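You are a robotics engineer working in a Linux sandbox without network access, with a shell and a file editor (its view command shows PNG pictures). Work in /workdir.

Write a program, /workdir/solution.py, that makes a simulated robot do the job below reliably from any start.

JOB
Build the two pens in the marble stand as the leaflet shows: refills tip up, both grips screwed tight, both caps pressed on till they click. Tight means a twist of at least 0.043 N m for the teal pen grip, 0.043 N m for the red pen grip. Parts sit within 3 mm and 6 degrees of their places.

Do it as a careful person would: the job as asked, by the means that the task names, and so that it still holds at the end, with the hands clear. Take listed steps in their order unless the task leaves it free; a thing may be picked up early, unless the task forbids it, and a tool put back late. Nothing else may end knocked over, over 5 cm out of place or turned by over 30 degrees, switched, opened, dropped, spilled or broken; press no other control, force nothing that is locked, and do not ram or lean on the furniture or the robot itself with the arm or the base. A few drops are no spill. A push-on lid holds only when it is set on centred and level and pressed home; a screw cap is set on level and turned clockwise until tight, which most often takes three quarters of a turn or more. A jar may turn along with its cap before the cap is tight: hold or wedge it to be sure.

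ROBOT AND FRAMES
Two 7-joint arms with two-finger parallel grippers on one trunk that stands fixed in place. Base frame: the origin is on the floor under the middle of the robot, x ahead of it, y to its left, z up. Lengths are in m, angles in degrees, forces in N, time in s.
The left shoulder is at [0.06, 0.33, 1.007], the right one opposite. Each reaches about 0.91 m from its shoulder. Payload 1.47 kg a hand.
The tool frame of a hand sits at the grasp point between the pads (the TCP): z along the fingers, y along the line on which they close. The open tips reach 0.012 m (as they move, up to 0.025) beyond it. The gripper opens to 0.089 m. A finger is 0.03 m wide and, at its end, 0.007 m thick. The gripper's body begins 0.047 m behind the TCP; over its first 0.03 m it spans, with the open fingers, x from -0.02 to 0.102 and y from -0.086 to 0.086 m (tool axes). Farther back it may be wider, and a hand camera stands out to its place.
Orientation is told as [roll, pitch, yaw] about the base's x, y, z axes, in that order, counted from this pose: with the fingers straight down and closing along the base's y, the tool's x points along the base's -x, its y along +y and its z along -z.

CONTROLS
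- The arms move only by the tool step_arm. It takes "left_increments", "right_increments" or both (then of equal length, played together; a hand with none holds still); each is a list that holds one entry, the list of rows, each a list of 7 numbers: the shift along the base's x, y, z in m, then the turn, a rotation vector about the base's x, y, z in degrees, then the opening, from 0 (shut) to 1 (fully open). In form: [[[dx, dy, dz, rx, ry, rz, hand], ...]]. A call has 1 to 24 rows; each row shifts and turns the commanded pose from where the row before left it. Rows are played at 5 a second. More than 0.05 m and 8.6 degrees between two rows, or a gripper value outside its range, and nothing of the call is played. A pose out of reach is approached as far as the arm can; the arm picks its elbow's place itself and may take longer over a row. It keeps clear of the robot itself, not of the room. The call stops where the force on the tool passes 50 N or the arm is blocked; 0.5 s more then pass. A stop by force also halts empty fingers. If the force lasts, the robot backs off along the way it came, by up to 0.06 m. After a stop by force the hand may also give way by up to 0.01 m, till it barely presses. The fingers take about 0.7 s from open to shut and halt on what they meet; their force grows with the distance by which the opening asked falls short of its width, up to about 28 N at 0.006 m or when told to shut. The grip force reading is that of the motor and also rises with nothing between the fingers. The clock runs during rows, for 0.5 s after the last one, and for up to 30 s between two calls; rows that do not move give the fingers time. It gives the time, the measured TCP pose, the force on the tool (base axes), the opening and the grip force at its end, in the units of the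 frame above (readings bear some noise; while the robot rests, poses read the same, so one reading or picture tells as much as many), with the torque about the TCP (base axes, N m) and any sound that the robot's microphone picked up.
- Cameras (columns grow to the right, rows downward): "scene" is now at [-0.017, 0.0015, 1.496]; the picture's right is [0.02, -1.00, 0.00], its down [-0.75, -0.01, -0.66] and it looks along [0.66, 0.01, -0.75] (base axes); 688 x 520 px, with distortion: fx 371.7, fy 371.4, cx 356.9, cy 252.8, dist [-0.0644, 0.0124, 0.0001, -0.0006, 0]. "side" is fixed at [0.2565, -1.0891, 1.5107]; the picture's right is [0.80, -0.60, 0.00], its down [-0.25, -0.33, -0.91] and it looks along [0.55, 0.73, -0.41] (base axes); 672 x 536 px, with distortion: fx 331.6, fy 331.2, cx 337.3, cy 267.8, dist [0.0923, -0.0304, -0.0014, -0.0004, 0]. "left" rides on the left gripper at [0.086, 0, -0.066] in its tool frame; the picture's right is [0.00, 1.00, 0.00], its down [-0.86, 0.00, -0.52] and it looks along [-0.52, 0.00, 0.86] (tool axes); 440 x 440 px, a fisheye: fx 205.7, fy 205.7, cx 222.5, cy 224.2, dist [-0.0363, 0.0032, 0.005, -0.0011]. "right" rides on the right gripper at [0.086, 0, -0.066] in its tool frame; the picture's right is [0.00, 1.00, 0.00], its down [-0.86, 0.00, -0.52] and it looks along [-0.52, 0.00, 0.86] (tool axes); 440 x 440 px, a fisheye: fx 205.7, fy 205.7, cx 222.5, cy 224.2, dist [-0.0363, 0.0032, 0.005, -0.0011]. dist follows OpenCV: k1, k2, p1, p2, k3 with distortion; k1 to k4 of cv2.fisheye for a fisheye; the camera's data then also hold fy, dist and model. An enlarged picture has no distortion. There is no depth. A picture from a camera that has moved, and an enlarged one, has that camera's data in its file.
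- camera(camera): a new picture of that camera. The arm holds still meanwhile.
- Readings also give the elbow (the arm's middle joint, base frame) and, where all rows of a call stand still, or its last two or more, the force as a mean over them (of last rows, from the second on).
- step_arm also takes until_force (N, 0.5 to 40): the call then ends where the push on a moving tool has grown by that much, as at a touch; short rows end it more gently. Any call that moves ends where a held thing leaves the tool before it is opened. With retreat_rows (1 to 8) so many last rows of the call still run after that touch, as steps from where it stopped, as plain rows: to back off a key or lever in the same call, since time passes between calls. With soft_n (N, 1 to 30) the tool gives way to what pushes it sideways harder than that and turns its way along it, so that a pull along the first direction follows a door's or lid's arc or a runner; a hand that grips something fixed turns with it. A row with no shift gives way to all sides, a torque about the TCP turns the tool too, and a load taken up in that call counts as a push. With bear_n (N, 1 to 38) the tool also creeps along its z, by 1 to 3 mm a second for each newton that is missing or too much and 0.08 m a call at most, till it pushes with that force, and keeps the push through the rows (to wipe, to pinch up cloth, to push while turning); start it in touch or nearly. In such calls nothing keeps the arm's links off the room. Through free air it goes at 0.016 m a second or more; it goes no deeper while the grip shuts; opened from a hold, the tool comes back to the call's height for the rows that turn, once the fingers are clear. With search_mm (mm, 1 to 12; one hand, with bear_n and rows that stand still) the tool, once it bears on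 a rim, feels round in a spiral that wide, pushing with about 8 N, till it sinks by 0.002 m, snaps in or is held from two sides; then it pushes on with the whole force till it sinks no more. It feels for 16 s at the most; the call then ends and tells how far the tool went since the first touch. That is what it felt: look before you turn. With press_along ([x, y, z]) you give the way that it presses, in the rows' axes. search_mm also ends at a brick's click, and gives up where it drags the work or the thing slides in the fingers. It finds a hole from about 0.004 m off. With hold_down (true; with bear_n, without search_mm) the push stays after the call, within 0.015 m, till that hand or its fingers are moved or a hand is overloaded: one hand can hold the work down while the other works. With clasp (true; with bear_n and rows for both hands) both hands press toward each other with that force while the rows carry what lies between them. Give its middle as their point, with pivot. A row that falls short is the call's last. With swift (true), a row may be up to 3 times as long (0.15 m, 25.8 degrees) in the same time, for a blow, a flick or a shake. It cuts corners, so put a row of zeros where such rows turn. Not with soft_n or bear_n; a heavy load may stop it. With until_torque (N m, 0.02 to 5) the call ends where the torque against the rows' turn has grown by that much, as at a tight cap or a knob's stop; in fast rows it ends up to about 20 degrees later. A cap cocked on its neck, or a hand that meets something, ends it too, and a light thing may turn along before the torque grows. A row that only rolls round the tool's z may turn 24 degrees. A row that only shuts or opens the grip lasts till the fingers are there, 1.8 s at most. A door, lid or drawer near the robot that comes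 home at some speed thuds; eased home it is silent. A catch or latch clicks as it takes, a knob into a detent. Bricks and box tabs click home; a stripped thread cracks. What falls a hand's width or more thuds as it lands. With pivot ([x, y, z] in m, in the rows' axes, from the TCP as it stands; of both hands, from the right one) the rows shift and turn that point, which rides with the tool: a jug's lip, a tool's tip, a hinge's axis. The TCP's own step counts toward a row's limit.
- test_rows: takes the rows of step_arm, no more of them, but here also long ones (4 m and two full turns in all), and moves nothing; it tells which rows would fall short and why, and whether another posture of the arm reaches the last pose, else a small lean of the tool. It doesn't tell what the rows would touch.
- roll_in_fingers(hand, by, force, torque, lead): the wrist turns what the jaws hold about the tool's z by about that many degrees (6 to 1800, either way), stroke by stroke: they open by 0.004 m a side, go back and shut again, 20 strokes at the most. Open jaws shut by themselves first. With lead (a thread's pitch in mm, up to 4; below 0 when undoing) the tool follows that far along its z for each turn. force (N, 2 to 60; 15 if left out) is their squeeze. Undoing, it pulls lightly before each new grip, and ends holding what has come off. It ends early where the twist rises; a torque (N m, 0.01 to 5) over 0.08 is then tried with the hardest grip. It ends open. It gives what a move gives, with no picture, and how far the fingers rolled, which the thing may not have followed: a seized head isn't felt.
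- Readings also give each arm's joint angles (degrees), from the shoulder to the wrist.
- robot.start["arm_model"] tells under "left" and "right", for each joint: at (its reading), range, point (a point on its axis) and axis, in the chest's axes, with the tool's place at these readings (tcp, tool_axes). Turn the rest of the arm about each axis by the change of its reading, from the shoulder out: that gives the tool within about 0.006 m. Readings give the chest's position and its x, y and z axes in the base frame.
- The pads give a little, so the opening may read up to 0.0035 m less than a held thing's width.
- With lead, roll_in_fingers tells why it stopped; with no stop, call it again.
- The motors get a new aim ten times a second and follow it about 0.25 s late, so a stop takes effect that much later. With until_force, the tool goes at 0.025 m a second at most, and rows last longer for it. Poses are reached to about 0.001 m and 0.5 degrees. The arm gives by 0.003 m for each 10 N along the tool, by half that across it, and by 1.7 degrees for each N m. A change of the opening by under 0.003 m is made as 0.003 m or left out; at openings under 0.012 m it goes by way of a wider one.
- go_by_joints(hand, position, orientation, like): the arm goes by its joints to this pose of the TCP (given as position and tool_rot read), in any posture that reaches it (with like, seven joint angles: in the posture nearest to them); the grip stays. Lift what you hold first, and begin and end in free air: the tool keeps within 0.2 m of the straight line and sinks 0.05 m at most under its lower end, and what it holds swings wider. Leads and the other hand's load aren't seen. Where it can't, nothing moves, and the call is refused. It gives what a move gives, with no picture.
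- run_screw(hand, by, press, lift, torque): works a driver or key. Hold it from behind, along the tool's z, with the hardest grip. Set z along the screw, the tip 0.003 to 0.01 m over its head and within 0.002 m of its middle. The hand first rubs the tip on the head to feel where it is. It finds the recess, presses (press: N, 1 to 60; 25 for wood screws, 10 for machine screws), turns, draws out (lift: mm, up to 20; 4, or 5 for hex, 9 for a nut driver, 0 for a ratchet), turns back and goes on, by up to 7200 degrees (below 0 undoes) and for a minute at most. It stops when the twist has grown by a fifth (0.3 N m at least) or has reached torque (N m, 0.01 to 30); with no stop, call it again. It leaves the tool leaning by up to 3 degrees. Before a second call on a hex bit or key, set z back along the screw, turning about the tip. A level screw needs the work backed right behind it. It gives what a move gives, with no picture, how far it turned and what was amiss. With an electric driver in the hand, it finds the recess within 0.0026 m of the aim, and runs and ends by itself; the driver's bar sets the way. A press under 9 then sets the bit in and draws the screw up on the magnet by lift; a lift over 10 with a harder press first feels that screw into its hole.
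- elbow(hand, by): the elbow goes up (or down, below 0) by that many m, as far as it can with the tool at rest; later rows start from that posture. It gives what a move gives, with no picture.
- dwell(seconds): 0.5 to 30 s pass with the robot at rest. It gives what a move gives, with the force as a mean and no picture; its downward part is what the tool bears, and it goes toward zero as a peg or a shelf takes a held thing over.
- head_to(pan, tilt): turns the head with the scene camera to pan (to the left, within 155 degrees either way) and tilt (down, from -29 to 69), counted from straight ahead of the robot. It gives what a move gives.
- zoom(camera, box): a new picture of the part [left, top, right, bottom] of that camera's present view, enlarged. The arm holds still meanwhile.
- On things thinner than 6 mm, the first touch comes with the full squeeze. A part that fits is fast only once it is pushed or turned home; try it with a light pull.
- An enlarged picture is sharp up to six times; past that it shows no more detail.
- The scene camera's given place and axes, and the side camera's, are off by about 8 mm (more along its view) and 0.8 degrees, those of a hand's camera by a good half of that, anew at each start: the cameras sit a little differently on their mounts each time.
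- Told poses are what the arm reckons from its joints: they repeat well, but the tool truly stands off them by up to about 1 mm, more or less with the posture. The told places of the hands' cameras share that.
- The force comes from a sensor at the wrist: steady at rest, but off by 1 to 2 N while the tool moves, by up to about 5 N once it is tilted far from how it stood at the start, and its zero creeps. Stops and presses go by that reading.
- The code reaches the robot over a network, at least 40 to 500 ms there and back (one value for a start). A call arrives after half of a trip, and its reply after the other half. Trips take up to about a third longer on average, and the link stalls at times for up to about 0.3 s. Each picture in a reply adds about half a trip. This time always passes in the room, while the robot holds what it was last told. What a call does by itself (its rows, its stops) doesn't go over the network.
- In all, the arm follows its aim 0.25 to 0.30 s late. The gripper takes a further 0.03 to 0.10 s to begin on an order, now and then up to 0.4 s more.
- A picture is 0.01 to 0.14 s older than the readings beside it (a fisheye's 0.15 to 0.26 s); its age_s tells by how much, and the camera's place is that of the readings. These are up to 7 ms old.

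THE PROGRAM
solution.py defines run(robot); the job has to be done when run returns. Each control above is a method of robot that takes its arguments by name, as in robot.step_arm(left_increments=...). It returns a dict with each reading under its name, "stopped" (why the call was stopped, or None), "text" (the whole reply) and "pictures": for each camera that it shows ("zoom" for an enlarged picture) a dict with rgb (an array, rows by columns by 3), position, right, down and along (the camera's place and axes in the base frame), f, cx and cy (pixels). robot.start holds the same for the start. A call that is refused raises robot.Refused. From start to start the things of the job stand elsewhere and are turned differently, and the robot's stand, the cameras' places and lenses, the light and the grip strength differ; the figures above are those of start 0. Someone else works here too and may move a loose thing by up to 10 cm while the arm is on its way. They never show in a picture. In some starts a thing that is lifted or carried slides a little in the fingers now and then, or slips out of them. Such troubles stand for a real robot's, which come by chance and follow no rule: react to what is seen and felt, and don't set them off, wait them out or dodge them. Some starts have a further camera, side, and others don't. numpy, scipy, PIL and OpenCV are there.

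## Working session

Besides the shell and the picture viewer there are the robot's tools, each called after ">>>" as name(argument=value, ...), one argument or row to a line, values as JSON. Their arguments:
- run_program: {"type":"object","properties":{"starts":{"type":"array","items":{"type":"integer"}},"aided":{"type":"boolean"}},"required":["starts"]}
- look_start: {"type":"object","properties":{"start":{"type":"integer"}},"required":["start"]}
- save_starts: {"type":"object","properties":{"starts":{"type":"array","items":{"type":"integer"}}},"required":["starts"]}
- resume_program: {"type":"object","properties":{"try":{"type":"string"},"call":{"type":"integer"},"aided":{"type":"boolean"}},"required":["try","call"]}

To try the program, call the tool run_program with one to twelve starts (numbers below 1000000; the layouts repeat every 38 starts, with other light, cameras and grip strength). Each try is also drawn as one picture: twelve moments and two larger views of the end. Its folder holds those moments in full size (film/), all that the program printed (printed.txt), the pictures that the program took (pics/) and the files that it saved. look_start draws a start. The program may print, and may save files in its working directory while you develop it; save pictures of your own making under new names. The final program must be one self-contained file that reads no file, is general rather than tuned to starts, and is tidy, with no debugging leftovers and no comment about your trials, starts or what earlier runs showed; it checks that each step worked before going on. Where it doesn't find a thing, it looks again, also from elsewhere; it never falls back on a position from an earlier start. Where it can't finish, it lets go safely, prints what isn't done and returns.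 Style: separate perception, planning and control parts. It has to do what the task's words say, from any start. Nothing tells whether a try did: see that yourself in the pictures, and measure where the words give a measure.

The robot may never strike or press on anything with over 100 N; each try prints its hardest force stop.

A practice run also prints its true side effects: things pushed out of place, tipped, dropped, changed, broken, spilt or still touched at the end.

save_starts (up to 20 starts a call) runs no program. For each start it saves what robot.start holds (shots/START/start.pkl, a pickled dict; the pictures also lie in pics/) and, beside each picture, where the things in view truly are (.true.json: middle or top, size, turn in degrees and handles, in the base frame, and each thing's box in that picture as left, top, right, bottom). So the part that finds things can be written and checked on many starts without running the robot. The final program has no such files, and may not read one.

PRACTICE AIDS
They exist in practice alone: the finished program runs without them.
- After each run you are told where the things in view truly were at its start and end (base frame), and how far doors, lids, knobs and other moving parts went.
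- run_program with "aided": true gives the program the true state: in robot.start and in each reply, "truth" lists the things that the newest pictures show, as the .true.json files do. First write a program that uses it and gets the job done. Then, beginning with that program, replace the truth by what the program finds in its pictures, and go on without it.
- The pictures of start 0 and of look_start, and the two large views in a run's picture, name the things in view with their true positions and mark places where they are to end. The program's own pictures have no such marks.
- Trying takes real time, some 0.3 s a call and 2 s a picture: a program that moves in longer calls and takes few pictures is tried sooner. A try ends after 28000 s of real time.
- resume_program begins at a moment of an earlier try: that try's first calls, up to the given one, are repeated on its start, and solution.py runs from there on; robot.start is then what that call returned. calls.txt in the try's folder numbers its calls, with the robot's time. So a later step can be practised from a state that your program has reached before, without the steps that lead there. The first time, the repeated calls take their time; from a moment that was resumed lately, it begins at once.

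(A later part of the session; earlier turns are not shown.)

```bash
cd /workdir; cat src/80_job*
```

```text
# ======================================================================================
# The job
# ======================================================================================

TIGHT = 0.07                # N m; the twist asked for, and room for the sensor's error
THREAD = 1100               # about how far a grip turns before it is tight
SOCKET_PLAY = 5.0           # how far tightening turns a barrel in its socket
HARDEST_PUSH = 43           # N
ATTEMPTS = 8


@dataclass(frozen=True)
class Step:
    action: object
    kind: Kind
    colour: str
    outcome: str

    def __str__(self):
        return f"the {self.colour} pen's {self.kind.name} {self.outcome}"


class Job:
    """The leaflet's steps, each checked, and tried again after a fresh look if it goes wrong."""

    def __init__(self, robot):
        self.shop = Workshop(robot)
        self.scene = self.shop.scene
        self.done = set()
        self.unsure = False     # of what the last try at a step has left on the pen
        finishes = {GRIPS: [(self.screw, 'screwed tight')],
                    CAPS: [(self.turn_clip, 'turned to the front'), (self.press, 'pressed on')]}
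        self.steps = [Step(action, kind, colour, outcome) for kind, colour in itertools.product(KINDS, COLOURS)
                      for action, outcome in [(self.fit, 'put in place'), *finishes.get(kind, [])]]

    def steps_left(self):
        return [step for step in self.steps if step not in self.done]

    def prepare(self):
        self.shop.get_ready()
        for _ in range(ATTEMPTS):
            try:
                self.shop.find_stand()
                return self.shop.calibrate_both()
            except Trouble as trouble:
                print(f'Trouble with getting ready: {trouble}.')
        raise Trouble('the cameras could not be calibrated')

    def work(self):
        self.prepare()
        failures, surveyed = collections.Counter(), False
        while self.steps_left():
            step = self.steps_left()[0]
            try:
                if not surveyed:
                    self.recover(step, failures[step])
                    surveyed = True
                step.action(step.kind, step.colour)
                self.done.add(step)
                self.unsure = False
            except Trouble as trouble:
                print(f'Trouble with getting {step}: {trouble}.')
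                failures[step] += 1
                surveyed, self.unsure = False, True
                if failures[step] == ATTEMPTS:
                    return

    def recover(self, step, failures):
        """Frees empty fingers, looks over the table, and puts a load down that keeps failing."""
        shop = self.shop
        with contextlib.suppress(Trouble):
            if shop.load:
                shop.check_load()
        for hand in shop.hands.values():
            if not shop.outline(hand) and hand.asked == 0:
                hand.grip(hand.opening + 0.012)
        shop.survey()
        if shop.load and failures > 1:
            self.put_aside(step.colour)

    def put_aside(self, colour):
        shop, load = self.shop, self.shop.load
        rest = plan_putting(self.scene, shop.arms, load.hand.side, load.part, load.held, colour)
        if not rest:
            raise Trouble(f'there is no room to put the {load.part.kind.name} down')
        shop.take_over(load.hand.side)
        shop.put_down(rest)

    def finish(self):
        """Lets go of anything that is still held, and takes the hands away."""
        shop = self.shop
        if shop.load:
            with contextlib.suppress(Trouble):
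                self.put_aside(None)
        for hand in shop.hands.values():
            with contextlib.suppress(Trouble):
                if not shop.outline(hand) and hand.asked == 0:
                    hand.grip(hand.opening + 0.012)
                if self.scene.stand:
                    shop.travel(hand, shop.parking(hand))

    # ---- putting a part in place ----

    def fit(self, kind, colour):
        """Puts a part into a pen, and takes it up again if it is then seen to sit too high."""
        shop, scene = self.shop, self.scene
        place, own = kind.seat + kind.travel, colour if kind.coloured else None
        height = self.height_on_pen(kind, colour, place) if self.unsure and not shop.load else None
        for _ in range(3):
            if height and height > place + 0.002:
                scene.loose.append(Part(kind, own, scene.in_pen(colour, height)))
                self.pick_up(scene.loose[-1:], colour)
            elif height is not None:
                return scene.pens[colour].append(Part(kind, own, scene.in_pen(colour, place)))
            elif not shop.load:
                self.pick_up(scene.supply(kind, colour), colour)
            if not any(self.insert(colour) for _ in range(3)):
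                raise Trouble('it does not go in')
            shop.let_go(kind.widths[1] + 0.012)
            height = self.height_on_pen(kind, colour, place)
            if height is None:
                break
        raise Trouble('it is not seen in its place')

    def pick_up(self, parts, colour):
        """Takes one of these parts for a pen; a part that lies awkwardly is first shifted."""
        shop = self.shop
        if not parts:
            raise Trouble('the part was not found')
        for _ in range(4):
            pick = plan_pick(self.scene, shop.arms, parts, colour)
            pick, rest = (pick, None) if pick else plan_shift(self.scene, shop.arms, parts, colour)
            if not pick:
                break
            if shop.approach(pick):
                shop.take(pick)
                if not rest:
                    return
                shop.put_down(rest)
        raise Trouble('no hand can get at the part')

    def line_up(self, colour):
        """Holds the load beside a pen's mouth, and measures both in one picture. Gives the pose
        that the part would have on the socket's floor."""
        shop, scene, load = self.shop, self.scene, self.shop.load
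        hand, kind = shop.take_over(load.hand.side), load.part.kind
        placing = plan_placing(scene, hand.arm, load.part, load.held, colour)
        if not placing:
            raise Trouble('the hand cannot bring it to the pen')
        over = scene.in_pen(colour, kind.entry + HOVER) @ upright(np.zeros(3), placing[1])
        tool = over @ load.held.inverse
        forward = unit(np.cross(UP, tool.R[:, 1]))
        camera_ahead = forward @ ((tool @ CAMERA_MOUNT).p - over.p) > -0.015
        shop.travel(hand, tool.shifted(forward * (-0.022 if camera_ahead else 0.022)))
        shop.check_load()
        guess = hand.pose @ load.held
        mouth = scene.in_pen(colour, min(kind.entry, NECK.z1)).p
        views = [hand.look([guess.p, guess.at(min(kind.shape.length, CAP.length)), mouth], 0.018)]
        if kind.shape.length > CAP.length:
            views.append(hand.look([guess.p, guess.at(kind.shape.length)], 0.016))
        pose = find_in_hand(views, kind, views[0].tool @ load.held, scene.solids())
        if not pose:
            raise Trouble('it is not seen in the fingers')
        load.held = views[0].tool.inverse @ pose
        feature = {BARRELS: SOCKET, CAPS: RING}.get(kind, BARREL_TOP)
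        floor = find_pen(views[0], scene, colour, feature, [(kind.shape, pose)])
        if floor is None:
            raise Trouble('the pen is not where it was')
        return Pose(floor, over.R)

    def insert(self, colour):
        """Lowers the load into a pen, feeling for the mouth if it misses; tells whether it went in."""
        floor, load = self.line_up(colour), self.shop.load
        hand, kind = load.hand, load.part.kind
        tool = floor.shifted((kind.entry + 0.003) * UP) @ load.held.inverse
        hand.move(tool.shifted((HOVER - 0.003) * UP), pace=0.01)
        if not hand.feel_down(HOVER - 0.003, 3, pace=0.004):
            hand.settle(tool)

        def height():
            return (hand.pose @ load.held).p[2] - floor.p[2]

        low, searches = release_height(kind, load.held) - 0.002, 0
        while True:
            before = height()
            hand.feel_down(max(before - low, 0), 3)
            self.shop.check_load()
            stuck = height() > before - 0.0015
            if height() < kind.engaged or stuck and searches == 2:
                return height() < kind.engaged
            if stuck:
                hand.search_down(0.003)
                searches += 1

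    def inspector(self, colour):
        """The hand that is at the stand; if neither is, the one on that pen's side."""
        pen = self.scene.in_pen(colour, 0).p
        return self.shop.take_over(min(self.shop.hands.values(), key=lambda hand: apart(hand.pose.p, pen)).side)

    def height_on_pen(self, kind, colour, expected):
        """How high the foot of a part is seen in a pen, or None. A height that is more than
        expected has to be borne out from other sides."""
        low, heights = STAND_TOP - SOCKET_FLOOR if kind is BARRELS else SHOULDER, []
        for view in self.shop.inspect(self.inspector(colour), colour, low, kind.seat + kind.shape.length):
            height = find_on_pen(view, self.scene, colour, kind)
            heights += [] if height is None else [height]
            if heights and np.mean(heights) < expected + 0.0012:
                break
        return float(np.median(heights)) if heights else None

    # ---- turning and pressing a part on its pen ----

    def pinpoint(self, hand, colour):
        """The foot of the top part of a pen, from where the hand is. A part that has come off
        has to be put in place anew."""
        part = self.scene.pens[colour][-1]
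        foot = find_top_part(hand.look(part.skin, 0.008), self.scene, part)
        if foot is None:
            self.doubt(colour)
        return foot

    def doubt(self, colour):
        part = self.scene.pens[colour].pop()
        self.done -= {step for step in self.steps if step.kind is part.kind and step.colour == colour}
        raise Trouble(f'the {part.kind.name} is not seen on the pen')

    def reach_for(self, hand, sweep, colour, azimuth):
        """Brings the open fingers round the top part of a pen, and gives that part's foot."""
        shop, part = self.shop, self.scene.pens[colour][-1]
        shop.travel(hand, shop.hover(hand, sweep.tool(part.pose.p, azimuth), part, sweep.opening), sweep.opening)
        foot = self.pinpoint(hand, colour)
        tool = sweep.tool(foot, azimuth)
        above = shop.hover(hand, tool, part, sweep.opening)
        hand.move(above)
        if hand.feel_down(above.p[2] - tool.p[2], 4, pace=0.004):
            raise Trouble('the fingers met something on the pen')
        hand.settle(tool)
        return foot

    def clasp(self, hand, kind):
        hand.grip(0)
        if not kind.widths[0] - 0.004 < hand.opening < kind.widths[1] + 0.002:
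            raise Trouble(f'the fingers did not close on the {kind.name}')

    def screw(self, kind, colour):
        """Turns the grip stroke by stroke, until two strokes in a row meet the full twist at once."""
        part = self.scene.pens[colour][-1]
        sweep = plan_sweep(self.scene, self.shop.arms, part, colour)
        hand, step = self.shop.take_over(sweep.side), 8 if sweep.tilt else 20
        foot = self.reach_for(hand, sweep, colour, sweep.high)
        turned = firm = 0
        while True:
            self.clasp(hand, kind)
            hand.play([hand.aim.shifted(-0.001 * UP)])
            trial = sweep.arc(hand.aim, foot, sweep.high - 30, 3)
            met = turned > THREAD and hand.play(trial, until_torque=TIGHT)['stopped']
            firm, end = (firm + 1, sweep.high - 45) if met else (0, sweep.low)
            hand.play(sweep.arc(hand.aim, foot, end, 5 if met else step))
            turned += sweep.high - end
            if firm == 2:
                break
            hand.grip(sweep.opening)
            if turned > 2 * THREAD:
                raise Trouble('it does not get tight')
            hand.play(sweep.arc(hand.aim, foot, sweep.high, step) + [sweep.tool(foot, sweep.high)])
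            hand.settle(sweep.tool(foot, sweep.high), 0.0007)
        hand.play(sweep.arc(hand.aim, foot, end + SOCKET_PLAY, 2.5))
        hand.grip(sweep.opening)
        height = self.height_on_pen(kind, colour, kind.seat)
        if height is None or height > kind.seat + 0.0015:
            raise Trouble('it is not down on its seat')
        part.pose = self.scene.in_pen(colour, kind.seat)

    def clip_heading(self, hand, colour):
        part = self.scene.pens[colour][-1]
        for view in self.shop.inspect(hand, colour, SHOULDER, CAPS.seat + CAP.length):
            foot = find_top_part(view, self.scene, part)
            if foot is not None:
                return find_clip(view, upright(foot), colour)
        self.doubt(colour)

    def turn_clip(self, kind, colour):
        """Turns a cap on its pen until its clip faces the front."""
        sweep = plan_sweep(self.scene, self.shop.arms, self.scene.pens[colour][-1], colour)
        for _ in range(7):
            clip = self.clip_heading(self.inspector(colour), colour)
            error = wrap(self.scene.stand.yaw + 180 - clip)
            if abs(error) < 2.5:
                return
            hand = self.shop.take_over(sweep.side)
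            azimuth, end = sweep.stroke_for(clip, error)
            foot = self.reach_for(hand, sweep, colour, azimuth)
            self.clasp(hand, kind)
            hand.play(sweep.arc(hand.aim, foot, end, 6))
            hand.grip(sweep.opening)
        raise Trouble('the clip does not come to the front')

    def press(self, kind, colour):
        """Presses a cap on with the shut finger tips till it clicks, and feels whether it is home."""
        shop, part = self.shop, self.scene.pens[colour][-1]
        side, tool = plan_touch(shop.arms, part.pose.at(CAP.length))
        hand = shop.take_over(side)
        shop.travel(hand, tool.shifted(0.025 * UP), 0.035)
        top = self.pinpoint(hand, colour) + CAP.length * UP
        hand.grip(0)
        if not shop.feel_height(hand, top):
            self.doubt(colour)
        clicked = hand.push(HARDEST_PUSH)
        home, height = self.scene.in_pen(colour, kind.seat), shop.feel_height(hand, top)
        if not height or height > home.at(CAP.length)[2] + (0.0015 if clicked else 0.0008):
            raise Trouble('it did not click home')
        part.pose = home


def run(robot):
    job = Job(robot)
    try:
        job.work()
    except Trouble as trouble:
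        print(f'Stopped: {trouble}.')
    job.finish()
    for step in job.steps_left():
        print(f'Not done: {step}.')
```

```bash
cd /workdir; cat src/70_control.py src/75_workshop.py
```

```text
# ======================================================================================
# Control: one hand with its camera
# ======================================================================================

class Link:
    """The robot and its latest readings."""

    def __init__(self, robot):
        self.robot = robot
        self.readings = robot.start

    def call(self, control, **arguments):
        try:
            reply = getattr(self.robot, control)(**arguments)
        except self.robot.Refused as refusal:
            raise Trouble(f'{control} was refused: {refusal}') from refusal
        if 'left_position' in reply:
            self.readings = reply
        return reply


class Hand:
    """Moves one arm and takes pictures with its camera. `aim` mirrors the commanded pose."""

    def __init__(self, link, side):
        self.link, self.side = link, side
        self.arm = ArmModel(link.readings, side)
        self.lens = link.readings['pictures'][side]
        self.correction = Pose(np.zeros(3))     # of the camera's place on its mount
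        self.offset = np.zeros(3)               # makes its readings agree with the other hand's
        self.aim = self.pose
        self.asked = self.opening

    def reading(self, name):
        return np.array(self.link.readings[f'{self.side}_{name}'], float)

    @property
    def pose(self):
        return Pose(self.reading('position') + self.offset, axes_from_told(self.reading('tool_rot')))

    @property
    def opening(self):
        return float(self.reading('opening'))

    @property
    def force(self):
        return self.reading('contact_force')

    def play(self, poses, **options):
        """Plays poses as rows, with the opening last asked for, and gives the last reply."""
        for first in range(0, len(poses), 24):
            line = [self.aim, *poses[first:first + 24]]
            rows = [[*map(float, b.p - a.p), *map(float, turn_vector(b.R @ a.R.T)), min(self.asked / FULL_OPENING, 1.0)]
                    for a, b in zip(line[:-1], line[1:])]
            reply = self.link.call('step_arm', **{f'{self.side}_increments': [rows]}, **options)
            self.aim = self.pose if 'bear_n' in options else self.nearest_on(line) if reply['stopped'] else line[-1]
            if reply['stopped']:
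                break
        return reply

    def nearest_on(self, line):
        """The pose along a line of poses that lies nearest to the tool."""
        poses = [a.toward(b, share) for a, b in zip(line[:-1], line[1:]) for share in np.linspace(0, 1, 11)]
        return min(poses, key=lambda pose: np.hypot(*(np.array(pose.gap(self.pose)) * [1, 0.001])))

    def cut(self, poses, pace, spin=8.0):
        """Straight stretches through poses, cut into steps of at most a pace and a spin."""
        steps, last = [], self.aim
        for pose in poses:
            distance, angle = last.gap(pose)
            count = int(np.ceil(max(distance / pace, angle / spin, 1e-6)))
            steps += [last.toward(pose, (k + 1) / count) for k in range(count)]
            last = pose
        return steps

    def move(self, *poses, pace=0.025):
        """Moves through free air."""
        reply = self.play(self.cut(poses + poses[-1:], pace))
        if not reply['stopped'] and not self.pose.near(poses[-1], 0.0015, 0.7):
            self.aim = self.pose
            reply = self.play(self.cut(poses[-1:] * 2, pace))
        if reply['stopped'] or not self.pose.near(poses[-1], 0.005, 2.5):
            self.aim = self.pose
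            raise Trouble(f"the {self.side} hand did not arrive: {reply['stopped'] or 'it fell short'}")

    def follow(self, legs):
        """Moves along the legs of a route, and pauses at its corners so as not to cut them."""
        poses = []
        for leg in legs:
            if not leg[0].near(leg[-1], 0.0005, 0.2):
                poses += leg[1:] + leg[-1:]
        if poses:
            self.move(*poses[:-1], pace=0.04)

    def settle(self, goal, tolerance=0.0005):
        """Nudges the tool toward a goal while it reads more than a level tolerance off."""
        for _ in range(2):
            miss = goal.p - self.pose.p
            if np.hypot(*miss[:2]) > tolerance or abs(miss[2]) > 0.001:
                self.play([self.aim.shifted(0.7 * miss)] * 2)

    def feel_down(self, depth, force, pace=0.002):
        """Goes down by a depth unless it meets a force first; tells whether it met one."""
        return bool(self.play(self.cut([self.aim.shifted(-depth * UP)], pace), until_force=force)['stopped'])

    def search_down(self, width):
        """Feels round in a spiral for the hole that the held part has just missed."""
        self.play([self.aim] * 3, bear_n=8, search_mm=1000 * width, press_along=[0, 0, -1])

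    def push(self, limit):
        """Pushes straight down, harder and harder up to a force, until a click is heard; tells whether it was."""
        start, zero, clicked = self.pose, self.force[2], False
        for _ in range(20):
            drift = (self.pose.p - start.p) * [1, 1, 0]
            reply = self.play(self.cut([self.aim.shifted(-0.0025 * UP - drift)] * 2, 0.001))
            clicked = bool(reply.get('heard'))
            if clicked or reply['stopped'] or self.force[2] - zero > limit or self.pose.p[2] < start.p[2] - 0.012:
                break
        self.play(self.cut([start], 0.005))
        return clicked

    def grip(self, opening):
        self.asked = opening
        self.play([self.aim] * 2)

    def raise_elbow(self):
        """Brings the elbow back up, as it wanders with the moves; not while a roll holds it aside."""
        posture, elbow = self.arm.posture(self.pose), self.reading('elbow')
        if posture.roll < 45 and np.linalg.norm(posture.elbow - elbow) > 0.07:
            with contextlib.suppress(Trouble):
                self.link.call('elbow', hand=self.side, by=float(posture.elbow[2] - elbow[2] + 0.01))

    def swing_to(self, pose, joints):
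        """Goes to a pose by the joints, to take up a new posture."""
        self.link.call('go_by_joints', hand=self.side, position=(pose.p - self.offset).tolist(),
                       orientation=told_from_axes(pose.R), like=[float(q) for q in joints])
        self.aim = self.pose

    def fisheye_pixels(self, points):
        local = (self.pose @ CAMERA_MOUNT @ self.correction).inverse(points)
        off_axis = np.hypot(local[:, 0], local[:, 1]) + 1e-9
        angle = np.arctan2(off_axis, local[:, 2])
        bent = angle * (1 + sum(k * angle ** (2 * n + 2) for n, k in enumerate(self.lens['dist'])))
        return np.array([self.lens['cx'], self.lens['cy']]) + local[:, :2] * (self.lens['f'] * bent / off_axis)[:, None]

    def look(self, points, margin=0.012):
        """An enlarged picture that shows these points with a margin round them."""
        points = np.atleast_2d(points)
        pixels = self.fisheye_pixels(np.vstack([points + margin * d for d in np.vstack([np.eye(3), -np.eye(3)])]))
        size = np.array(self.lens['rgb'].shape[1::-1])
        half = float(np.clip(np.ptp(pixels, axis=0).max() / 2, 34, 130))
        middle = np.clip((pixels.min(axis=0) + pixels.max(axis=0)) / 2, half, size - half)
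        box = [int(round(v)) for v in (*(middle - half), *(middle + half))]
        picture = self.link.call('zoom', camera=self.side, box=box)['pictures']['zoom']
        axes = Rotation.from_matrix(np.array([picture['right'], picture['down'], picture['along']]).T).as_matrix()
        camera = Pose(picture['position'] + self.offset, axes).toward(self.pose @ CAMERA_MOUNT, 0.5)
        return View(picture['rgb'], picture['f'], (picture['cx'], picture['cy']), camera @ self.correction,
                    camera @ CAMERA_MOUNT.inverse, self.opening)


# ======================================================================================
# Control: both hands at the table
# ======================================================================================

TABLE_GUESS = 0.74          # only starts the search; the height is measured on the stand
LOOKOUTS = ((-0.15, 0.16, 0.32), (-0.07, 0.22, 0.30), (-0.24, 0.13, 0.28))      # from the stand, to either side
HIGH = 1.12                 # at this height the hands clear everything on the tables


@dataclass
class Load:
    """A part in a hand."""
    hand: Hand
    part: Part
    held: Pose              # its pose in the tool frame
    width: float            # the opening read when it was gripped


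class Workshop:
    """Moves the hands about the table, looks at it, and takes things up and puts them down."""

    def __init__(self, robot):
        link = Link(robot)
        self.hands = {side: Hand(link, side) for side in SIDES}
        self.arms = [hand.arm for hand in self.hands.values()]
        self.scene = Scene()
        self.load = None
        self.lookouts = itertools.cycle(LOOKOUTS)

    def outline(self, hand):
        """Points of what a hand holds, in its tool frame."""
        return [self.load.held(self.load.part.kind.shape.skin)] if self.load and self.load.hand is hand else []

    def travel(self, hand, goal, opening=None):
        """Goes over the things to a pose; the fingers take a new opening on the way, once aloft."""
        opening = hand.asked if opening is None else opening
        up, across, down = route(self.scene, hand.arm, hand.aim, goal, max(hand.asked, opening), self.outline(hand))
        if abs(opening - hand.asked) < 0.001:
            hand.follow([up, across])
        else:
            hand.follow([up])
            hand.asked = opening
            hand.follow([across])
            if abs(hand.opening - opening) > 0.002:
                hand.grip(opening)
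        hand.raise_elbow()
        hand.follow([down])

    def parking(self, hand):
        return in_plane(hand.arm, [0.36, 0.46 * np.sign(hand.arm.shoulder[1]), HIGH], 12)

    def take_over(self, side):
        """Gets the other hand out of the way and gives this one."""
        other = self.hands[SIDES[side == 'left']]
        if other.pose.gap(self.parking(other))[0] > 0.02:
            self.travel(other, self.parking(other))
        return self.hands[side]

    def get_ready(self):
        """Raises both hands and brings the arms into a posture with the elbows up."""
        for hand in self.hands.values():
            hand.move(hand.arm.within_reach(hand.aim.shifted(UP * (HIGH + 0.01 - hand.aim.p[2]))), pace=0.04)
        waiting = sorted(self.hands.values(), key=lambda hand: abs(hand.pose.p[1]))
        for (x, y), hand in itertools.product(((0.45, 0.30), (0.48, 0.22), (0.42, 0.40)), list(waiting)):
            pose = in_plane(hand.arm, [x, y * np.sign(hand.arm.shoulder[1]), HIGH + 0.01], 15)
            if hand in waiting:
                with contextlib.suppress(Trouble):
                    hand.swing_to(pose, [hand.arm.bearing(pose.p), -20, 0, 115, 0, 70, 0])
                    waiting.remove(hand)
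        for hand in waiting:
            hand.move(*traverse(hand.arm, hand.aim, self.parking(hand))[1:], pace=0.04)

    def overhead(self, hand, low, high, table):
        """An overhead view of a stretch of the table, from where the hand is."""
        ys = np.linspace(low[1], high[1], 1 + round((high[1] - low[1]) / 0.3))
        tiles = [hand.look([(x, y, table) for x in (low[0], high[0]) for y in pair], 0.008)
                 for pair in zip(ys[:-1], ys[1:])]
        return overhead_view(tiles, low, high, table)

    def find_stand(self):
        """Looks for the stand with either hand, from several places."""
        for (x, y), hand in itertools.product(((0.50, 0.17), (0.58, 0.25), (0.42, 0.14)), self.hands.values()):
            pose = hand.arm.within_reach(in_plane(hand.arm, [x, y * np.sign(hand.arm.shoulder[1]), HIGH], 15))
            hand.move(*traverse(hand.arm, hand.aim, pose)[1:], pace=0.04)
            self.scene.stand = find_stand([self.overhead(hand, (0.45, -0.33), (0.95, 0.33), TABLE_GUESS)], TABLE_GUESS)
            if self.scene.stand:
                return
        raise Trouble('the stand was not found')

    def feel_height(self, hand, point):
        """The height at which the shut finger tips meet a surface near a point; None if they don't."""
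        tool = plan_touch([hand.arm], point)[1]
        hand.move(tool.shifted(0.006 * UP))
        hand.settle(tool.shifted(0.006 * UP))
        return point[2] + hand.pose.p[2] - tool.p[2] if hand.feel_down(0.012, 2, pace=0.001) else None

    def feel_stand(self, hand, middle):
        """The height of the stand's top, felt in front of its middle."""
        point = middle - 0.02 * self.scene.stand.R[:, 0]
        above = plan_touch([hand.arm], point)[1].shifted(0.02 * UP)
        self.travel(hand, above, 0.0)
        height = self.feel_height(hand, point)
        self.travel(hand, aloft(self.scene, hand.arm, above, FULL_OPENING), FULL_OPENING)
        if not height:
            raise Trouble(f'the {hand.side} hand did not feel the stand')
        return height

    def calibrate(self, hand):
        """Finds how a hand's camera sits on its mount; gives the stand's pose as that hand sees it."""
        scene, fits = self.scene, ([], [])
        hand.correction = Pose(np.zeros(3))
        top = scene.stand.at(STAND_TOP)
        for tilt, roll, back in ((30, 0, 0.02), (18, 55, 0.02), (8, 0, 0.06), (18, -55, 0.02), (45, 0, 0.02)):
            pose = in_plane(hand.arm, top - back * level(hand.arm.bearing(top)), tilt, roll)
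            self.travel(hand, aloft(scene, hand.arm, pose, FULL_OPENING))
            view = hand.look([scene.stand(place + STAND_TOP * UP) for place in SOCKET_PLACES.values()], 0.035)
            for found, fit in zip(fits, find_sockets(view, scene.stand)):
                found += [fit] if fit.quality > 0.7 else []
        if min(map(len, fits)) < 3:
            raise Trouble(f'the {hand.side} camera did not see the sockets')
        middle = np.mean(calibrate_camera(fits)[1], axis=0)
        correction, (teal, red), scatter = calibrate_camera(fits, self.feel_stand(hand, middle))
        if scatter > 4 or abs(apart(teal, red) - apart(*SOCKET_PLACES.values())) > 0.002:
            raise Trouble(f'the views of the {hand.side} camera do not agree')
        hand.correction = correction
        return upright((teal + red) / 2 - STAND_TOP * UP, heading(teal - red) - 90)

    def calibrate_both(self):
        """Calibrates both cameras, and makes both hands agree on the stand's place."""
        seen = {}
        for side in SIDES:
            self.scene.stand = seen[side] = self.calibrate(self.take_over(side))
        if seen['left'].gap(seen['right'])[0] > 0.005:
            raise Trouble("the hands do not agree on the stand's place")
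        self.scene.stand = seen['left'].toward(seen['right'], 0.5)
        for side, hand in self.hands.items():
            hand.offset = self.scene.stand.p - seen[side].p
            hand.aim = hand.aim.shifted(hand.offset)

    def close_up(self, place, reach):
        hands = sorted(self.hands.values(), key=lambda hand: apart(hand.pose.p, place))
        return [hand.look(place, reach) for hand in hands]

    def survey(self):
        """Looks over the whole table with both hands; from other places while parts are missing."""
        scene = self.scene
        for x, y, height in itertools.islice(self.lookouts, len(LOOKOUTS)):
            for hand in sorted(self.hands.values(), key=lambda hand: abs(hand.pose.p[1])):
                point = scene.stand([x, y * np.sign(hand.arm.shoulder[1]), height])
                point[1] = np.sign(hand.arm.shoulder[1]) * max(np.sign(hand.arm.shoulder[1]) * point[1], 0.08)
                self.travel(hand, aloft(scene, hand.arm, in_plane(hand.arm, point, 18), hand.asked, self.outline(hand)))
            low, high = scene.stand.p[:2] + (-0.26, -0.31), scene.stand.p[:2] + (0.17, 0.36)
            views = [self.overhead(hand, low, high, scene.table) for hand in self.hands.values()]
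            scene.in_hand = [self.load.part] if self.load else []
            survey(scene, views, self.close_up)
            if all(scene.missing(kind) <= 0 for kind in KINDS):
                return

    def refind(self, hand, part, span):
        pose = refind(hand.look(part.skin, span + 0.006), self.scene, part, span)
        if not pose:
            raise Trouble(f'the {part.kind.name} is not where it was')
        part.pose = pose

    def hover(self, hand, tool, part, opening):
        """The pose above a grasp at which the finger tips clear the part."""
        tips = tool(box_corners(gripper_boxes(opening)[:1]))[:, 2].min()
        return hand.arm.within_reach(tool.shifted(UP * (part.skin[:, 2].max() + 0.012 - tips)), 0.004)

    def approach(self, pick):
        """Looks at a part from above and from close by; tells whether the pick still holds good."""
        hand, part = self.take_over(pick.side), pick.part
        self.travel(hand, aloft(self.scene, hand.arm, pick.tool, pick.opening), pick.opening)
        self.refind(hand, part, 0.008)
        hand.follow([climb(hand.arm, self.hover(hand, pick.tool, part, pick.opening), hand.aim)[::-1]])
        self.refind(hand, part, 0.003)
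        return still_possible(self.scene, hand.arm, pick)

    def take(self, pick):
        """Grips the part that the hand has approached, and lifts it a little."""
        hand, part = self.hands[pick.side], pick.part
        self.scene.failed_grasps.append(pick.tool)
        self.lower_fingers(hand, pick)
        tool = hand.pose
        hand.grip(0)
        if not part.kind.widths[0] - 0.004 < hand.opening < pick.width + 0.002:
            hand.grip(pick.opening)
            raise Trouble(f'the fingers did not close on the {part.kind.name}')
        held = tool.inverse @ part.pose
        self.load = Load(hand, part, held.shifted(-EY * held.at(part.kind.shape.length / 2)[1]), hand.opening)
        self.scene.loose.remove(part)
        self.scene.failed_grasps.pop()
        hand.move(hand.aim.shifted(0.025 * UP), pace=0.005)
        self.check_load()

    def lower_fingers(self, hand, pick):
        """Brings the open fingers down round a part; round a low one until they touch what it lies on."""
        tool = pick.tool
        above = self.hover(hand, tool, pick.part, pick.opening)
        hand.move(above)
        tips = tool(box_corners(gripper_boxes(pick.opening)[:1]))[:, 2].min()
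        touching = tips - self.scene.support(pick.part.middle) < 0.0025
        met = hand.feel_down(above.p[2] - tool.p[2] - 0.004, 3, pace=0.004)
        if not met:
            hand.settle(tool.shifted(0.004 * UP))
            met = hand.feel_down(0.008 if touching else 0.004, 3, pace=0.001)
        if met:
            hand.move(hand.aim.shifted(TIP_HEIGHT * UP))
        if hand.pose.p[2] > tool.p[2] + 0.0025:
            raise Trouble(f'the fingers met something beside the {pick.part.kind.name}')

    def check_load(self):
        if self.load.hand.opening < self.load.width - 0.0035:
            name, self.load = self.load.part.kind.name, None
            raise Trouble(f'the {name} slipped out of the fingers')

    def let_go(self, opening):
        """Opens the fingers and gives the part that they held."""
        load, self.load = self.load, None
        load.part.pose = load.hand.pose @ load.held
        load.hand.grip(opening)
        return load.part

    def put_down(self, rest):
        """Sets the load down on the table in a pose."""
        load = self.load
        self.travel(load.hand, (rest @ load.held.inverse).shifted(0.03 * UP))
        self.check_load()
        load.hand.feel_down(0.045, 3, pace=0.004)
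        self.let_go(load.width + 0.016).pose = rest
        self.scene.loose.append(load.part)

    def inspect(self, hand, colour, low, high):
        """Yields slanting views of a stretch of a pen, each from another side."""
        ends = [self.scene.in_pen(colour, height).p for height in (low, high)]
        for tool in viewpoints(self.scene, hand.arm, np.mean(ends, axis=0), hand.asked)[:3]:
            self.travel(hand, tool)
            yield hand.look(ends, 0.02)
```

```bash
cd /workdir; cat src/60_planning.py
```

```text
# ======================================================================================
# Planning: routes through the air
# ======================================================================================

def attitude(arm, tool):
    """A tool's lean across and along the arm's plane, and its roll from that plane."""
    axes = turn(-UP * arm.bearing(tool.p)) @ tool.R
    lean = swing(-UP, axes[:, 2])
    return np.r_[turn_vector(lean)[:2], heading((lean.T @ axes)[:, 0])]


def with_attitude(arm, point, angles):
    return upright(point, arm.bearing(point)) @ Pose(np.zeros(3), turn([*angles[:2], 0]) @ tool_axes(angles[2], 0))


def in_plane(arm, point, tilt, roll=0.0):
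    """A tool pose that leans straight away from the shoulder."""
    return with_attitude(arm, point, (0, -tilt, roll))


def traverse(arm, start, goal):
    """Poses from one to another that keep the tool's roll in range, and that straighten the
    wrist only with the tool in the arm's plane, where that doesn't wind the forearm up."""
    def stations(tool):
        angles = attitude(arm, tool)
        detour = [angles * [0, 1, 0], np.array([0, -20, 0])] if arm.posture(tool).bend < 12 else []
        return [np.r_[tool.p, a] for a in [angles] + detour]

    poses, way = [start], stations(start) + stations(goal)[::-1]
    for a, b in zip(way[:-1], way[1:]):
        count = int(max(np.linalg.norm((b - a)[:3]) / 0.035, np.linalg.norm((b - a)[3:]) / 7)) + 1
        poses += [with_attitude(arm, s[:3], s[3:]) for s in np.linspace(a, b, count + 1)[1:]]
    return poses


def aloft(scene, arm, tool, opening, load=()):
    """The pose, moved as needed to be above all things, off the leaflet and within reach."""
    boxes = gripper_boxes(opening)
    lowest = tool(np.vstack([box_corners(boxes), *load]))[:, 2].min()
    tool = arm.within_reach(tool.shifted(UP * max(scene.ceiling() + 0.022 - lowest, 0)))
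    while box_distances(tool.inverse(scene.leaflet_sheet()), boxes).min() < 0.02:
        tool = tool.shifted(-0.008 * EX)
    return tool


def climb(arm, low, high):
    """Poses from a low one to one above it, which go straight up as long as the reach allows."""
    spare = min(arm.spare_reach(low), 0.012)
    heights = np.linspace(0, high.p[2] - low.p[2], 2 + int((high.p[2] - low.p[2]) / 0.03))[1:]
    bend = [np.r_[(high.p - low.p)[:2], 0] * ramp(h, 0.6 * heights[-1], heights[-1] + 1e-6) for h in heights]
    return [low] + [arm.within_reach(low.shifted(h * UP + b), spare) for h, b in zip(heights, bend)] + [high]


def route(scene, arm, start, goal, opening, load=()):
    """The legs of a way up, across and down; load holds points of a held part in the tool frame."""
    height = max(aloft(scene, arm, tool, opening, load).p[2] for tool in (start, goal))
    ends = [tool.shifted(UP * (height - tool.p[2])) for tool in (start, goal)]
    across = [aloft(scene, arm, tool, opening, load) for tool in traverse(arm, *ends)]
    return [climb(arm, start, across[0]), across, climb(arm, goal, across[-1])[::-1]]


def viewpoints(scene, arm, target, opening):
    """Tool poses aloft from which the camera sees a point at a slant, the best first."""
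    options = []
    for side in (0, -30, 30, -60, 60):
        eye, tools = target - 0.14 * level(side), []
        for tilt in (30, 20):
            tool = in_plane(arm, eye, tilt)
            tool = aloft(scene, arm, tool.shifted(-(tool.R @ CAMERA_MOUNT.p) * [1, 1, 0]), opening)
            camera = tool @ CAMERA_MOUNT
            off_axis = angle_between(camera.axis, target - camera.p)
            tools.append((min(arm.strain(tool), 20) + abs(side) / 30 + max(off_axis - 45, 0) / 5, tool))
        options.append(cheapest(tools))
    return [tool for _, tool in sorted(options, key=lambda option: option[0])]


# ======================================================================================
# Planning: grasps, placings and sweeps
# ======================================================================================

MARGINS = np.array([0.001, 0.002, 0.003, 0.003, 0.004, 0.004, 0.004, 0.005, 0.005, 0.005, 0.005, 0.008])
WRIST_ROOM = 0.075
HOVER = 0.014               # of a part's foot over the pen, while the two are lined up
TIP_HEIGHT = 0.0013         # of the finger tips over what a low part lies on
STANDING_TILTS = {30: 0.0, 22: 0.1, 14: 0.3, 37: 0.4, 45: 1.0, 5: 1.0}      # each with its drawback
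LYING_TILTS = {78: 0.0, 70: 0.2, 84: 0.3, 62: 0.6, 54: 1.3, 90: 0.6}
FINGER_GAPS = {0.007: 0.0, 0.0045: 0.5, 0.0027: 1.5}


class Surroundings:
    """What the hand has to keep clear of at one place."""

    def __init__(self, scene, place, floor, without):
        points = scene.obstacles(without)
        near = np.linalg.norm((points - place)[:, :2], axis=1) < 0.36
        self.points = points[near & (points[:, 2] > floor + 0.001)]
        self.floor, self.failed_grasps = floor, scene.failed_grasps

    def crowding(self, arm, tool, opening):
        """Near 0 where the hand and wrist have room, infinite where they would touch something."""
        wrist = arm.posture(tool).wrist
        if min(np.linalg.norm(self.points - wrist, axis=1).min(), wrist[2] - self.floor) < WRIST_ROOM:
            return np.inf
        boxes = gripper_boxes(opening)
        local = tool.inverse(self.points)
        local = local[(abs(local[:, 1]) < 0.11) & (abs(local[:, 0] - 0.03) < 0.11) & (local[:, 2] < 0.05)]
        heights = tool(box_corners(boxes[1:]))[:, 2].reshape(len(boxes) - 1, -1).min(axis=1) - self.floor
        slack = (np.minimum(box_distances(local, boxes).min(axis=0, initial=1), np.r_[1, heights]) - MARGINS).min()
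        return np.inf if slack < 0 else 2.5 * float(ramp(-slack, -0.007, 0)) ** 2


def low_corner(kind):
    """The corner of the pads, in the tool frame, that is lowest when they hold a part upright."""
    return np.array([-PAD_HALF_WIDTH, 0, tip_reach(kind.widths[0])])


def standing_grasp(kind, azimuth, tilt, hold):
    """The tool's pose in the frame of an upright part; the pads' contact begins just above hold."""
    axes = tool_axes(azimuth, tilt)
    behind = min(PAD_HALF_WIDTH, 0.002 / np.tan(np.radians(max(tilt, 1))))
    return Pose(hold * UP - behind * level(azimuth) - axes @ low_corner(kind), axes)


def lying_grasp(kind, tilt, hold, depth):
    """The tool's pose in the frame of a lying part, whose x points down, for a tool that has
    this tilt once the part is upright. None if the pads would hardly reach the part."""
    axes, slope = tool_axes(0, tilt), np.tan(np.radians(abs(90 - tilt)))
    along_tip, along_side = min(depth / max(slope, 1e-6), 2 * PAD_HALF_WIDTH), depth * slope
    reach = (along_tip + along_side) / 2
    if min(hold + reach, kind.shape.length - 0.002) - max(hold - reach, 0) < 0.005:
        return None
    sign = 1 if tilt <= 90 else -1
    corner = np.array([depth, 0, hold + sign * (along_tip - along_side) / 2])
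    return Pose(corner - axes @ (low_corner(kind) * [-sign, 1, 1]), axes)


def grasp_families(part, lying_holds):
    """Yields (drawback, tool poses); the poses of a family hold the part in the same way."""
    kind = part.kind
    if part.stands:
        frame = upright(part.middle - UP * kind.shape.length / 2, part.pose.yaw)
        azimuths = range(0, 360, 60 if kind is BARRELS else 12)
        for (rank, hold), (tilt, drawback) in itertools.product(enumerate(kind.standing_holds), STANDING_TILTS.items()):
            yield drawback + 0.5 * rank, [frame @ standing_grasp(kind, a, tilt, hold) for a in azimuths]
    else:
        depths = {0.0035: 0.7} if kind.radius > 0.008 else {}
        depths[kind.radius - TIP_HEIGHT] = 0.0
        for (rank, hold), tilt, depth in itertools.product(enumerate(lying_holds), LYING_TILTS, depths):
            grasp = lying_grasp(kind, tilt, hold, depth)
            if grasp:
                yield LYING_TILTS[tilt] + depths[depth] + 0.2 * rank, [lying(part.pose.p, part.pose.axis) @ grasp]


def release_height(kind, held):
    """How far down in the pen the hand can bring a part that it holds like this."""
    return max(kind.seat + kind.travel, kind.pad_limit - held.inverse(low_corner(kind))[2])


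def lifting_strain(arm, tool, lift):
    """The strain at a pose from which the tool also has to go straight up."""
    return arm.strain(tool) if arm.spare_reach(tool.shifted(lift * UP)) > 0.004 else np.inf


def plan_placing(scene, arm, part, held, colour):
    """(cost, yaw) for the best turn in which an arm can bring a held part into a pen, or None."""
    kind, low = part.kind, release_height(part.kind, held)
    if low > kind.engaged - 0.001:
        return None
    seat = scene.in_pen(colour, low)
    around = Surroundings(scene, seat.p, scene.table, [part, *scene.pens[colour]])
    options = []
    for yaw in range(0, 360, 60 if kind is BARRELS else 10):
        tool = seat @ upright(np.zeros(3), yaw) @ held.inverse
        cost = lifting_strain(arm, tool, kind.entry + HOVER + 0.002 - low)
        if np.isfinite(cost):
            options.append((cost + around.crowding(arm, tool, kind.widths[1] + 0.012), yaw))
    return cheapest(options)


@dataclass
class Pick:
    side: str
    part: Part
    held: Pose              # the part's pose in the tool frame
    width: float            # the most that it measures between the pads
    gap: float              # left on either side of it as the fingers come down

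    @property
    def opening(self):
        return self.width + 2 * self.gap

    @property
    def tool(self):
        return self.part.pose @ self.held.inverse


def pick_options(arm, part, tools, width, around):
    """Yields (cost, Pick) for those of the tool poses at which the arm can take the part."""
    for tool in tools:
        strain = lifting_strain(arm, tool, 0.07 if part.kind.slot else 0.03)
        strain += sum(2 for failed in around.failed_grasps if tool.near(failed, 0.012, 15))
        for gap, drawback in FINGER_GAPS.items() if np.isfinite(strain) else ():
            crowding = around.crowding(arm, tool, width + 2 * gap)
            yield strain + drawback + crowding, Pick(arm.side, part, tool.inverse @ part.pose, width, gap)
            if crowding < 0.5:
                break


def surroundings_of(scene, part):
    return Surroundings(scene, part.middle, min(scene.support(part.middle), part.middle[2] - 0.002), [part])


def still_possible(scene, arm, pick):
    """Whether a pick has room and is in reach now that its part has been seen better."""
    return np.isfinite(arm.strain(pick.tool) + surroundings_of(scene, pick.part).crowding(arm, pick.tool, pick.opening))


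def plan_pick(scene, arms, parts, colour):
    """The best way to take one of the parts so that the same hand can bring it into a pen."""
    best = (np.inf, None)
    for part in parts:
        around = surroundings_of(scene, part)
        families = sorted(grasp_families(part, part.kind.lying_holds), key=lambda family: family[0])
        for (drawback, tools), arm in itertools.product(families, arms):
            picking = drawback < best[0] and cheapest(pick_options(arm, part, tools, part.kind.widths[1], around))
            if picking and drawback + picking[0] < best[0]:
                placing = plan_placing(scene, arm, part, picking[1].held, colour)
                if placing and drawback + picking[0] + placing[0] < best[0]:
                    best = (drawback + picking[0] + placing[0], picking[1])
    return best[1]


def carrying_grasps(part):
    """Yields (drawback, tool pose, width) of all grasps that will do for shifting a part."""
    kind, length, half_turn = part.kind, part.kind.shape.length, upright(np.zeros(3), 180)
    holds = length * (0.5 + np.array([0, 1, -1, 2, -2, 3, -3, 4, -4, 5, -5]) / 10)
    for drawback, tools in grasp_families(part, holds):
        for tool in tools + ([] if part.stands else [tools[0] @ half_turn]):
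            yield drawback, tool, kind.widths[1]
    if not part.stands and 0.02 < length < 0.06:
        for side, tilt, offset in itertools.product((90, -90), (0, 20, -20), (0, 0.006, -0.006, 0.011, -0.011)):
            axes = tool_axes(heading(part.pose.axis) + side, tilt)
            height = 0.002 + PAD_HALF_WIDTH * abs(axes[2, 0]) - kind.radius
            tip = part.middle + offset * level(heading(axes[:, 0])) + height * UP
            yield 1 + abs(tilt) / 20 + 80 * abs(offset), Pose(tip - tip_reach(length) * axes[:, 2], axes), length


def free_places(scene, part):
    """Places on the table before the stand that have room round them, the roomiest first."""
    obstacles = scene.obstacles([part])
    places = [scene.stand([x, y, 0]) for x in np.arange(-0.18, -0.09, 0.02) for y in np.arange(-0.2, 0.13, 0.02)]
    rooms = [min(np.linalg.norm((obstacles - place)[:, :2], axis=1).min(), 0.075)
             - 0.05 * apart(place, scene.stand([-0.14, 0, 0])) for place in places]
    return [places[k] for k in np.argsort(rooms)[::-1][:40:3]]


def plan_putting(scene, arms, side, part, held, colour):
    """A pose on the table where a hand can put a part down; given a pen's colour, one from which
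    it can be taken on to that pen."""
    arm = next(arm for arm in arms if arm.side == side)
    for place, yaw in itertools.product(free_places(scene, part), (0, 45, -45, 90, -90, 135, -135, 180)):
        if part.stands:
            rest = upright(place, part.pose.yaw + yaw)
        else:
            rest = lying(place + part.kind.radius * UP - level(yaw) * part.kind.shape.length / 2, level(yaw))
            rest = Pose(rest.p, rest.R @ lying(rest.p, part.pose.axis).R.T @ part.pose.R)
        tool, moved = rest @ held.inverse, replace(part, pose=rest)
        if (arm.strain(tool) < 4 and Surroundings(scene, place, scene.table, [part]).crowding(arm, tool, 0.06) < 1
                and (not colour or plan_pick(scene.with_part(part, moved), arms, [moved], colour))):
            return rest
    return None


def plan_shift(scene, arms, parts, colour):
    """(Pick, resting pose) to shift a part that no hand can take straight into a pen; Nones if there is no way."""
    for part, arm in itertools.product(parts, arms):
        around = surroundings_of(scene, part)
        best = cheapest((drawback + cost, pick) for drawback, tool, width in carrying_grasps(part)
                        for cost, pick in pick_options(arm, part, [tool], width, around))
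        rest = best and plan_putting(scene, arms, arm.side, part, best[1].held, colour)
        if rest:
            return best[1], rest
    return None, None


@dataclass
class Sweep:
    """A range of azimuths over which a hand can swing round a pen while it holds its top part."""
    side: str
    kind: Kind
    tilt: float
    low: float
    high: float

    @property
    def opening(self):
        return self.kind.widths[1] + 0.012

    def tool(self, foot, azimuth):
        return upright(foot) @ standing_grasp(self.kind, azimuth, self.tilt, self.kind.standing_holds[0])

    def arc(self, tool, foot, azimuth, step):
        """Poses that swing a tool round the pen to an azimuth."""
        middle = (self.low + self.high) / 2
        by = azimuth - middle - wrap(heading(np.cross(UP, tool.R[:, 1])) - middle)
        angles = np.linspace(0, by, 2 + int(abs(by) / (step + 0.01)))
        return [tool.turned(turn(UP * angle), foot) for angle in angles[1:]]

    def stroke_for(self, clip, by):
        """The azimuths at which to grip a cap and to let it go, best with the pads off its clip."""
        options = []
        for azimuth in np.arange(self.low, self.high + 1, 2.0):
            end = np.clip(azimuth + by, self.low, self.high)
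            off_centre = abs(azimuth + end - self.low - self.high) / 2
            on_clip = ramp(abs(wrap(azimuth - clip, 180)), 20, 40)
            options.append((abs(azimuth + by - end) / 25 + on_clip + off_centre / 300, azimuth, end))
        return cheapest(options)[1:]


def plan_sweep(scene, arms, part, colour):
    """The widest sweep round a pen, with the tool as upright as the reach allows."""
    around = Surroundings(scene, part.pose.p, scene.table, scene.pens[colour])
    options = []
    for arm, tilt in itertools.product(arms, (0, 8, 15, 22, 30, 37)):
        sweep = Sweep(arm.side, part.kind, tilt, 0, 0)
        azimuths = arm.bearing(part.pose.p) + np.arange(-120, 121, 10)
        tools = [sweep.tool(part.pose.p, azimuth) for azimuth in azimuths]
        free = [arm.spare_reach(tool) > 0.014 and arm.strain(tool) < 3.5
                and around.crowding(arm, tool, sweep.opening) < 1 for tool in tools]
        for is_free, group in itertools.groupby(zip(free, azimuths), key=lambda pair: pair[0]):
            span = [azimuth for _, azimuth in group]
            if is_free and len(span) > 4:
                options.append((span[0] - span[-1] + 2 * tilt, replace(sweep, low=span[0], high=span[-1])))
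    best = cheapest(options)
    if not best:
        raise Trouble(f'no hand can swing round the {colour} pen')
    return best[1]


def plan_touch(arms, point):
    """(side, tool pose) to set the shut finger tips on a point: flat, or else with their lower edge."""
    options = []
    for arm, tilt in itertools.product(arms, (0, 8, 15, 22, 30, 37, 45)):
        axes = tool_axes(arm.bearing(point), tilt)
        tool = Pose(point - axes @ [0.001 - PAD_HALF_WIDTH if tilt else 0, 0, tip_reach(0)], axes)
        options.append((lifting_strain(arm, tool, 0.03) + tilt / 10, arm.side, tool))
    best = cheapest(options)
    if not best:
        raise Trouble('the place is out of reach')
    return best[1:]
```

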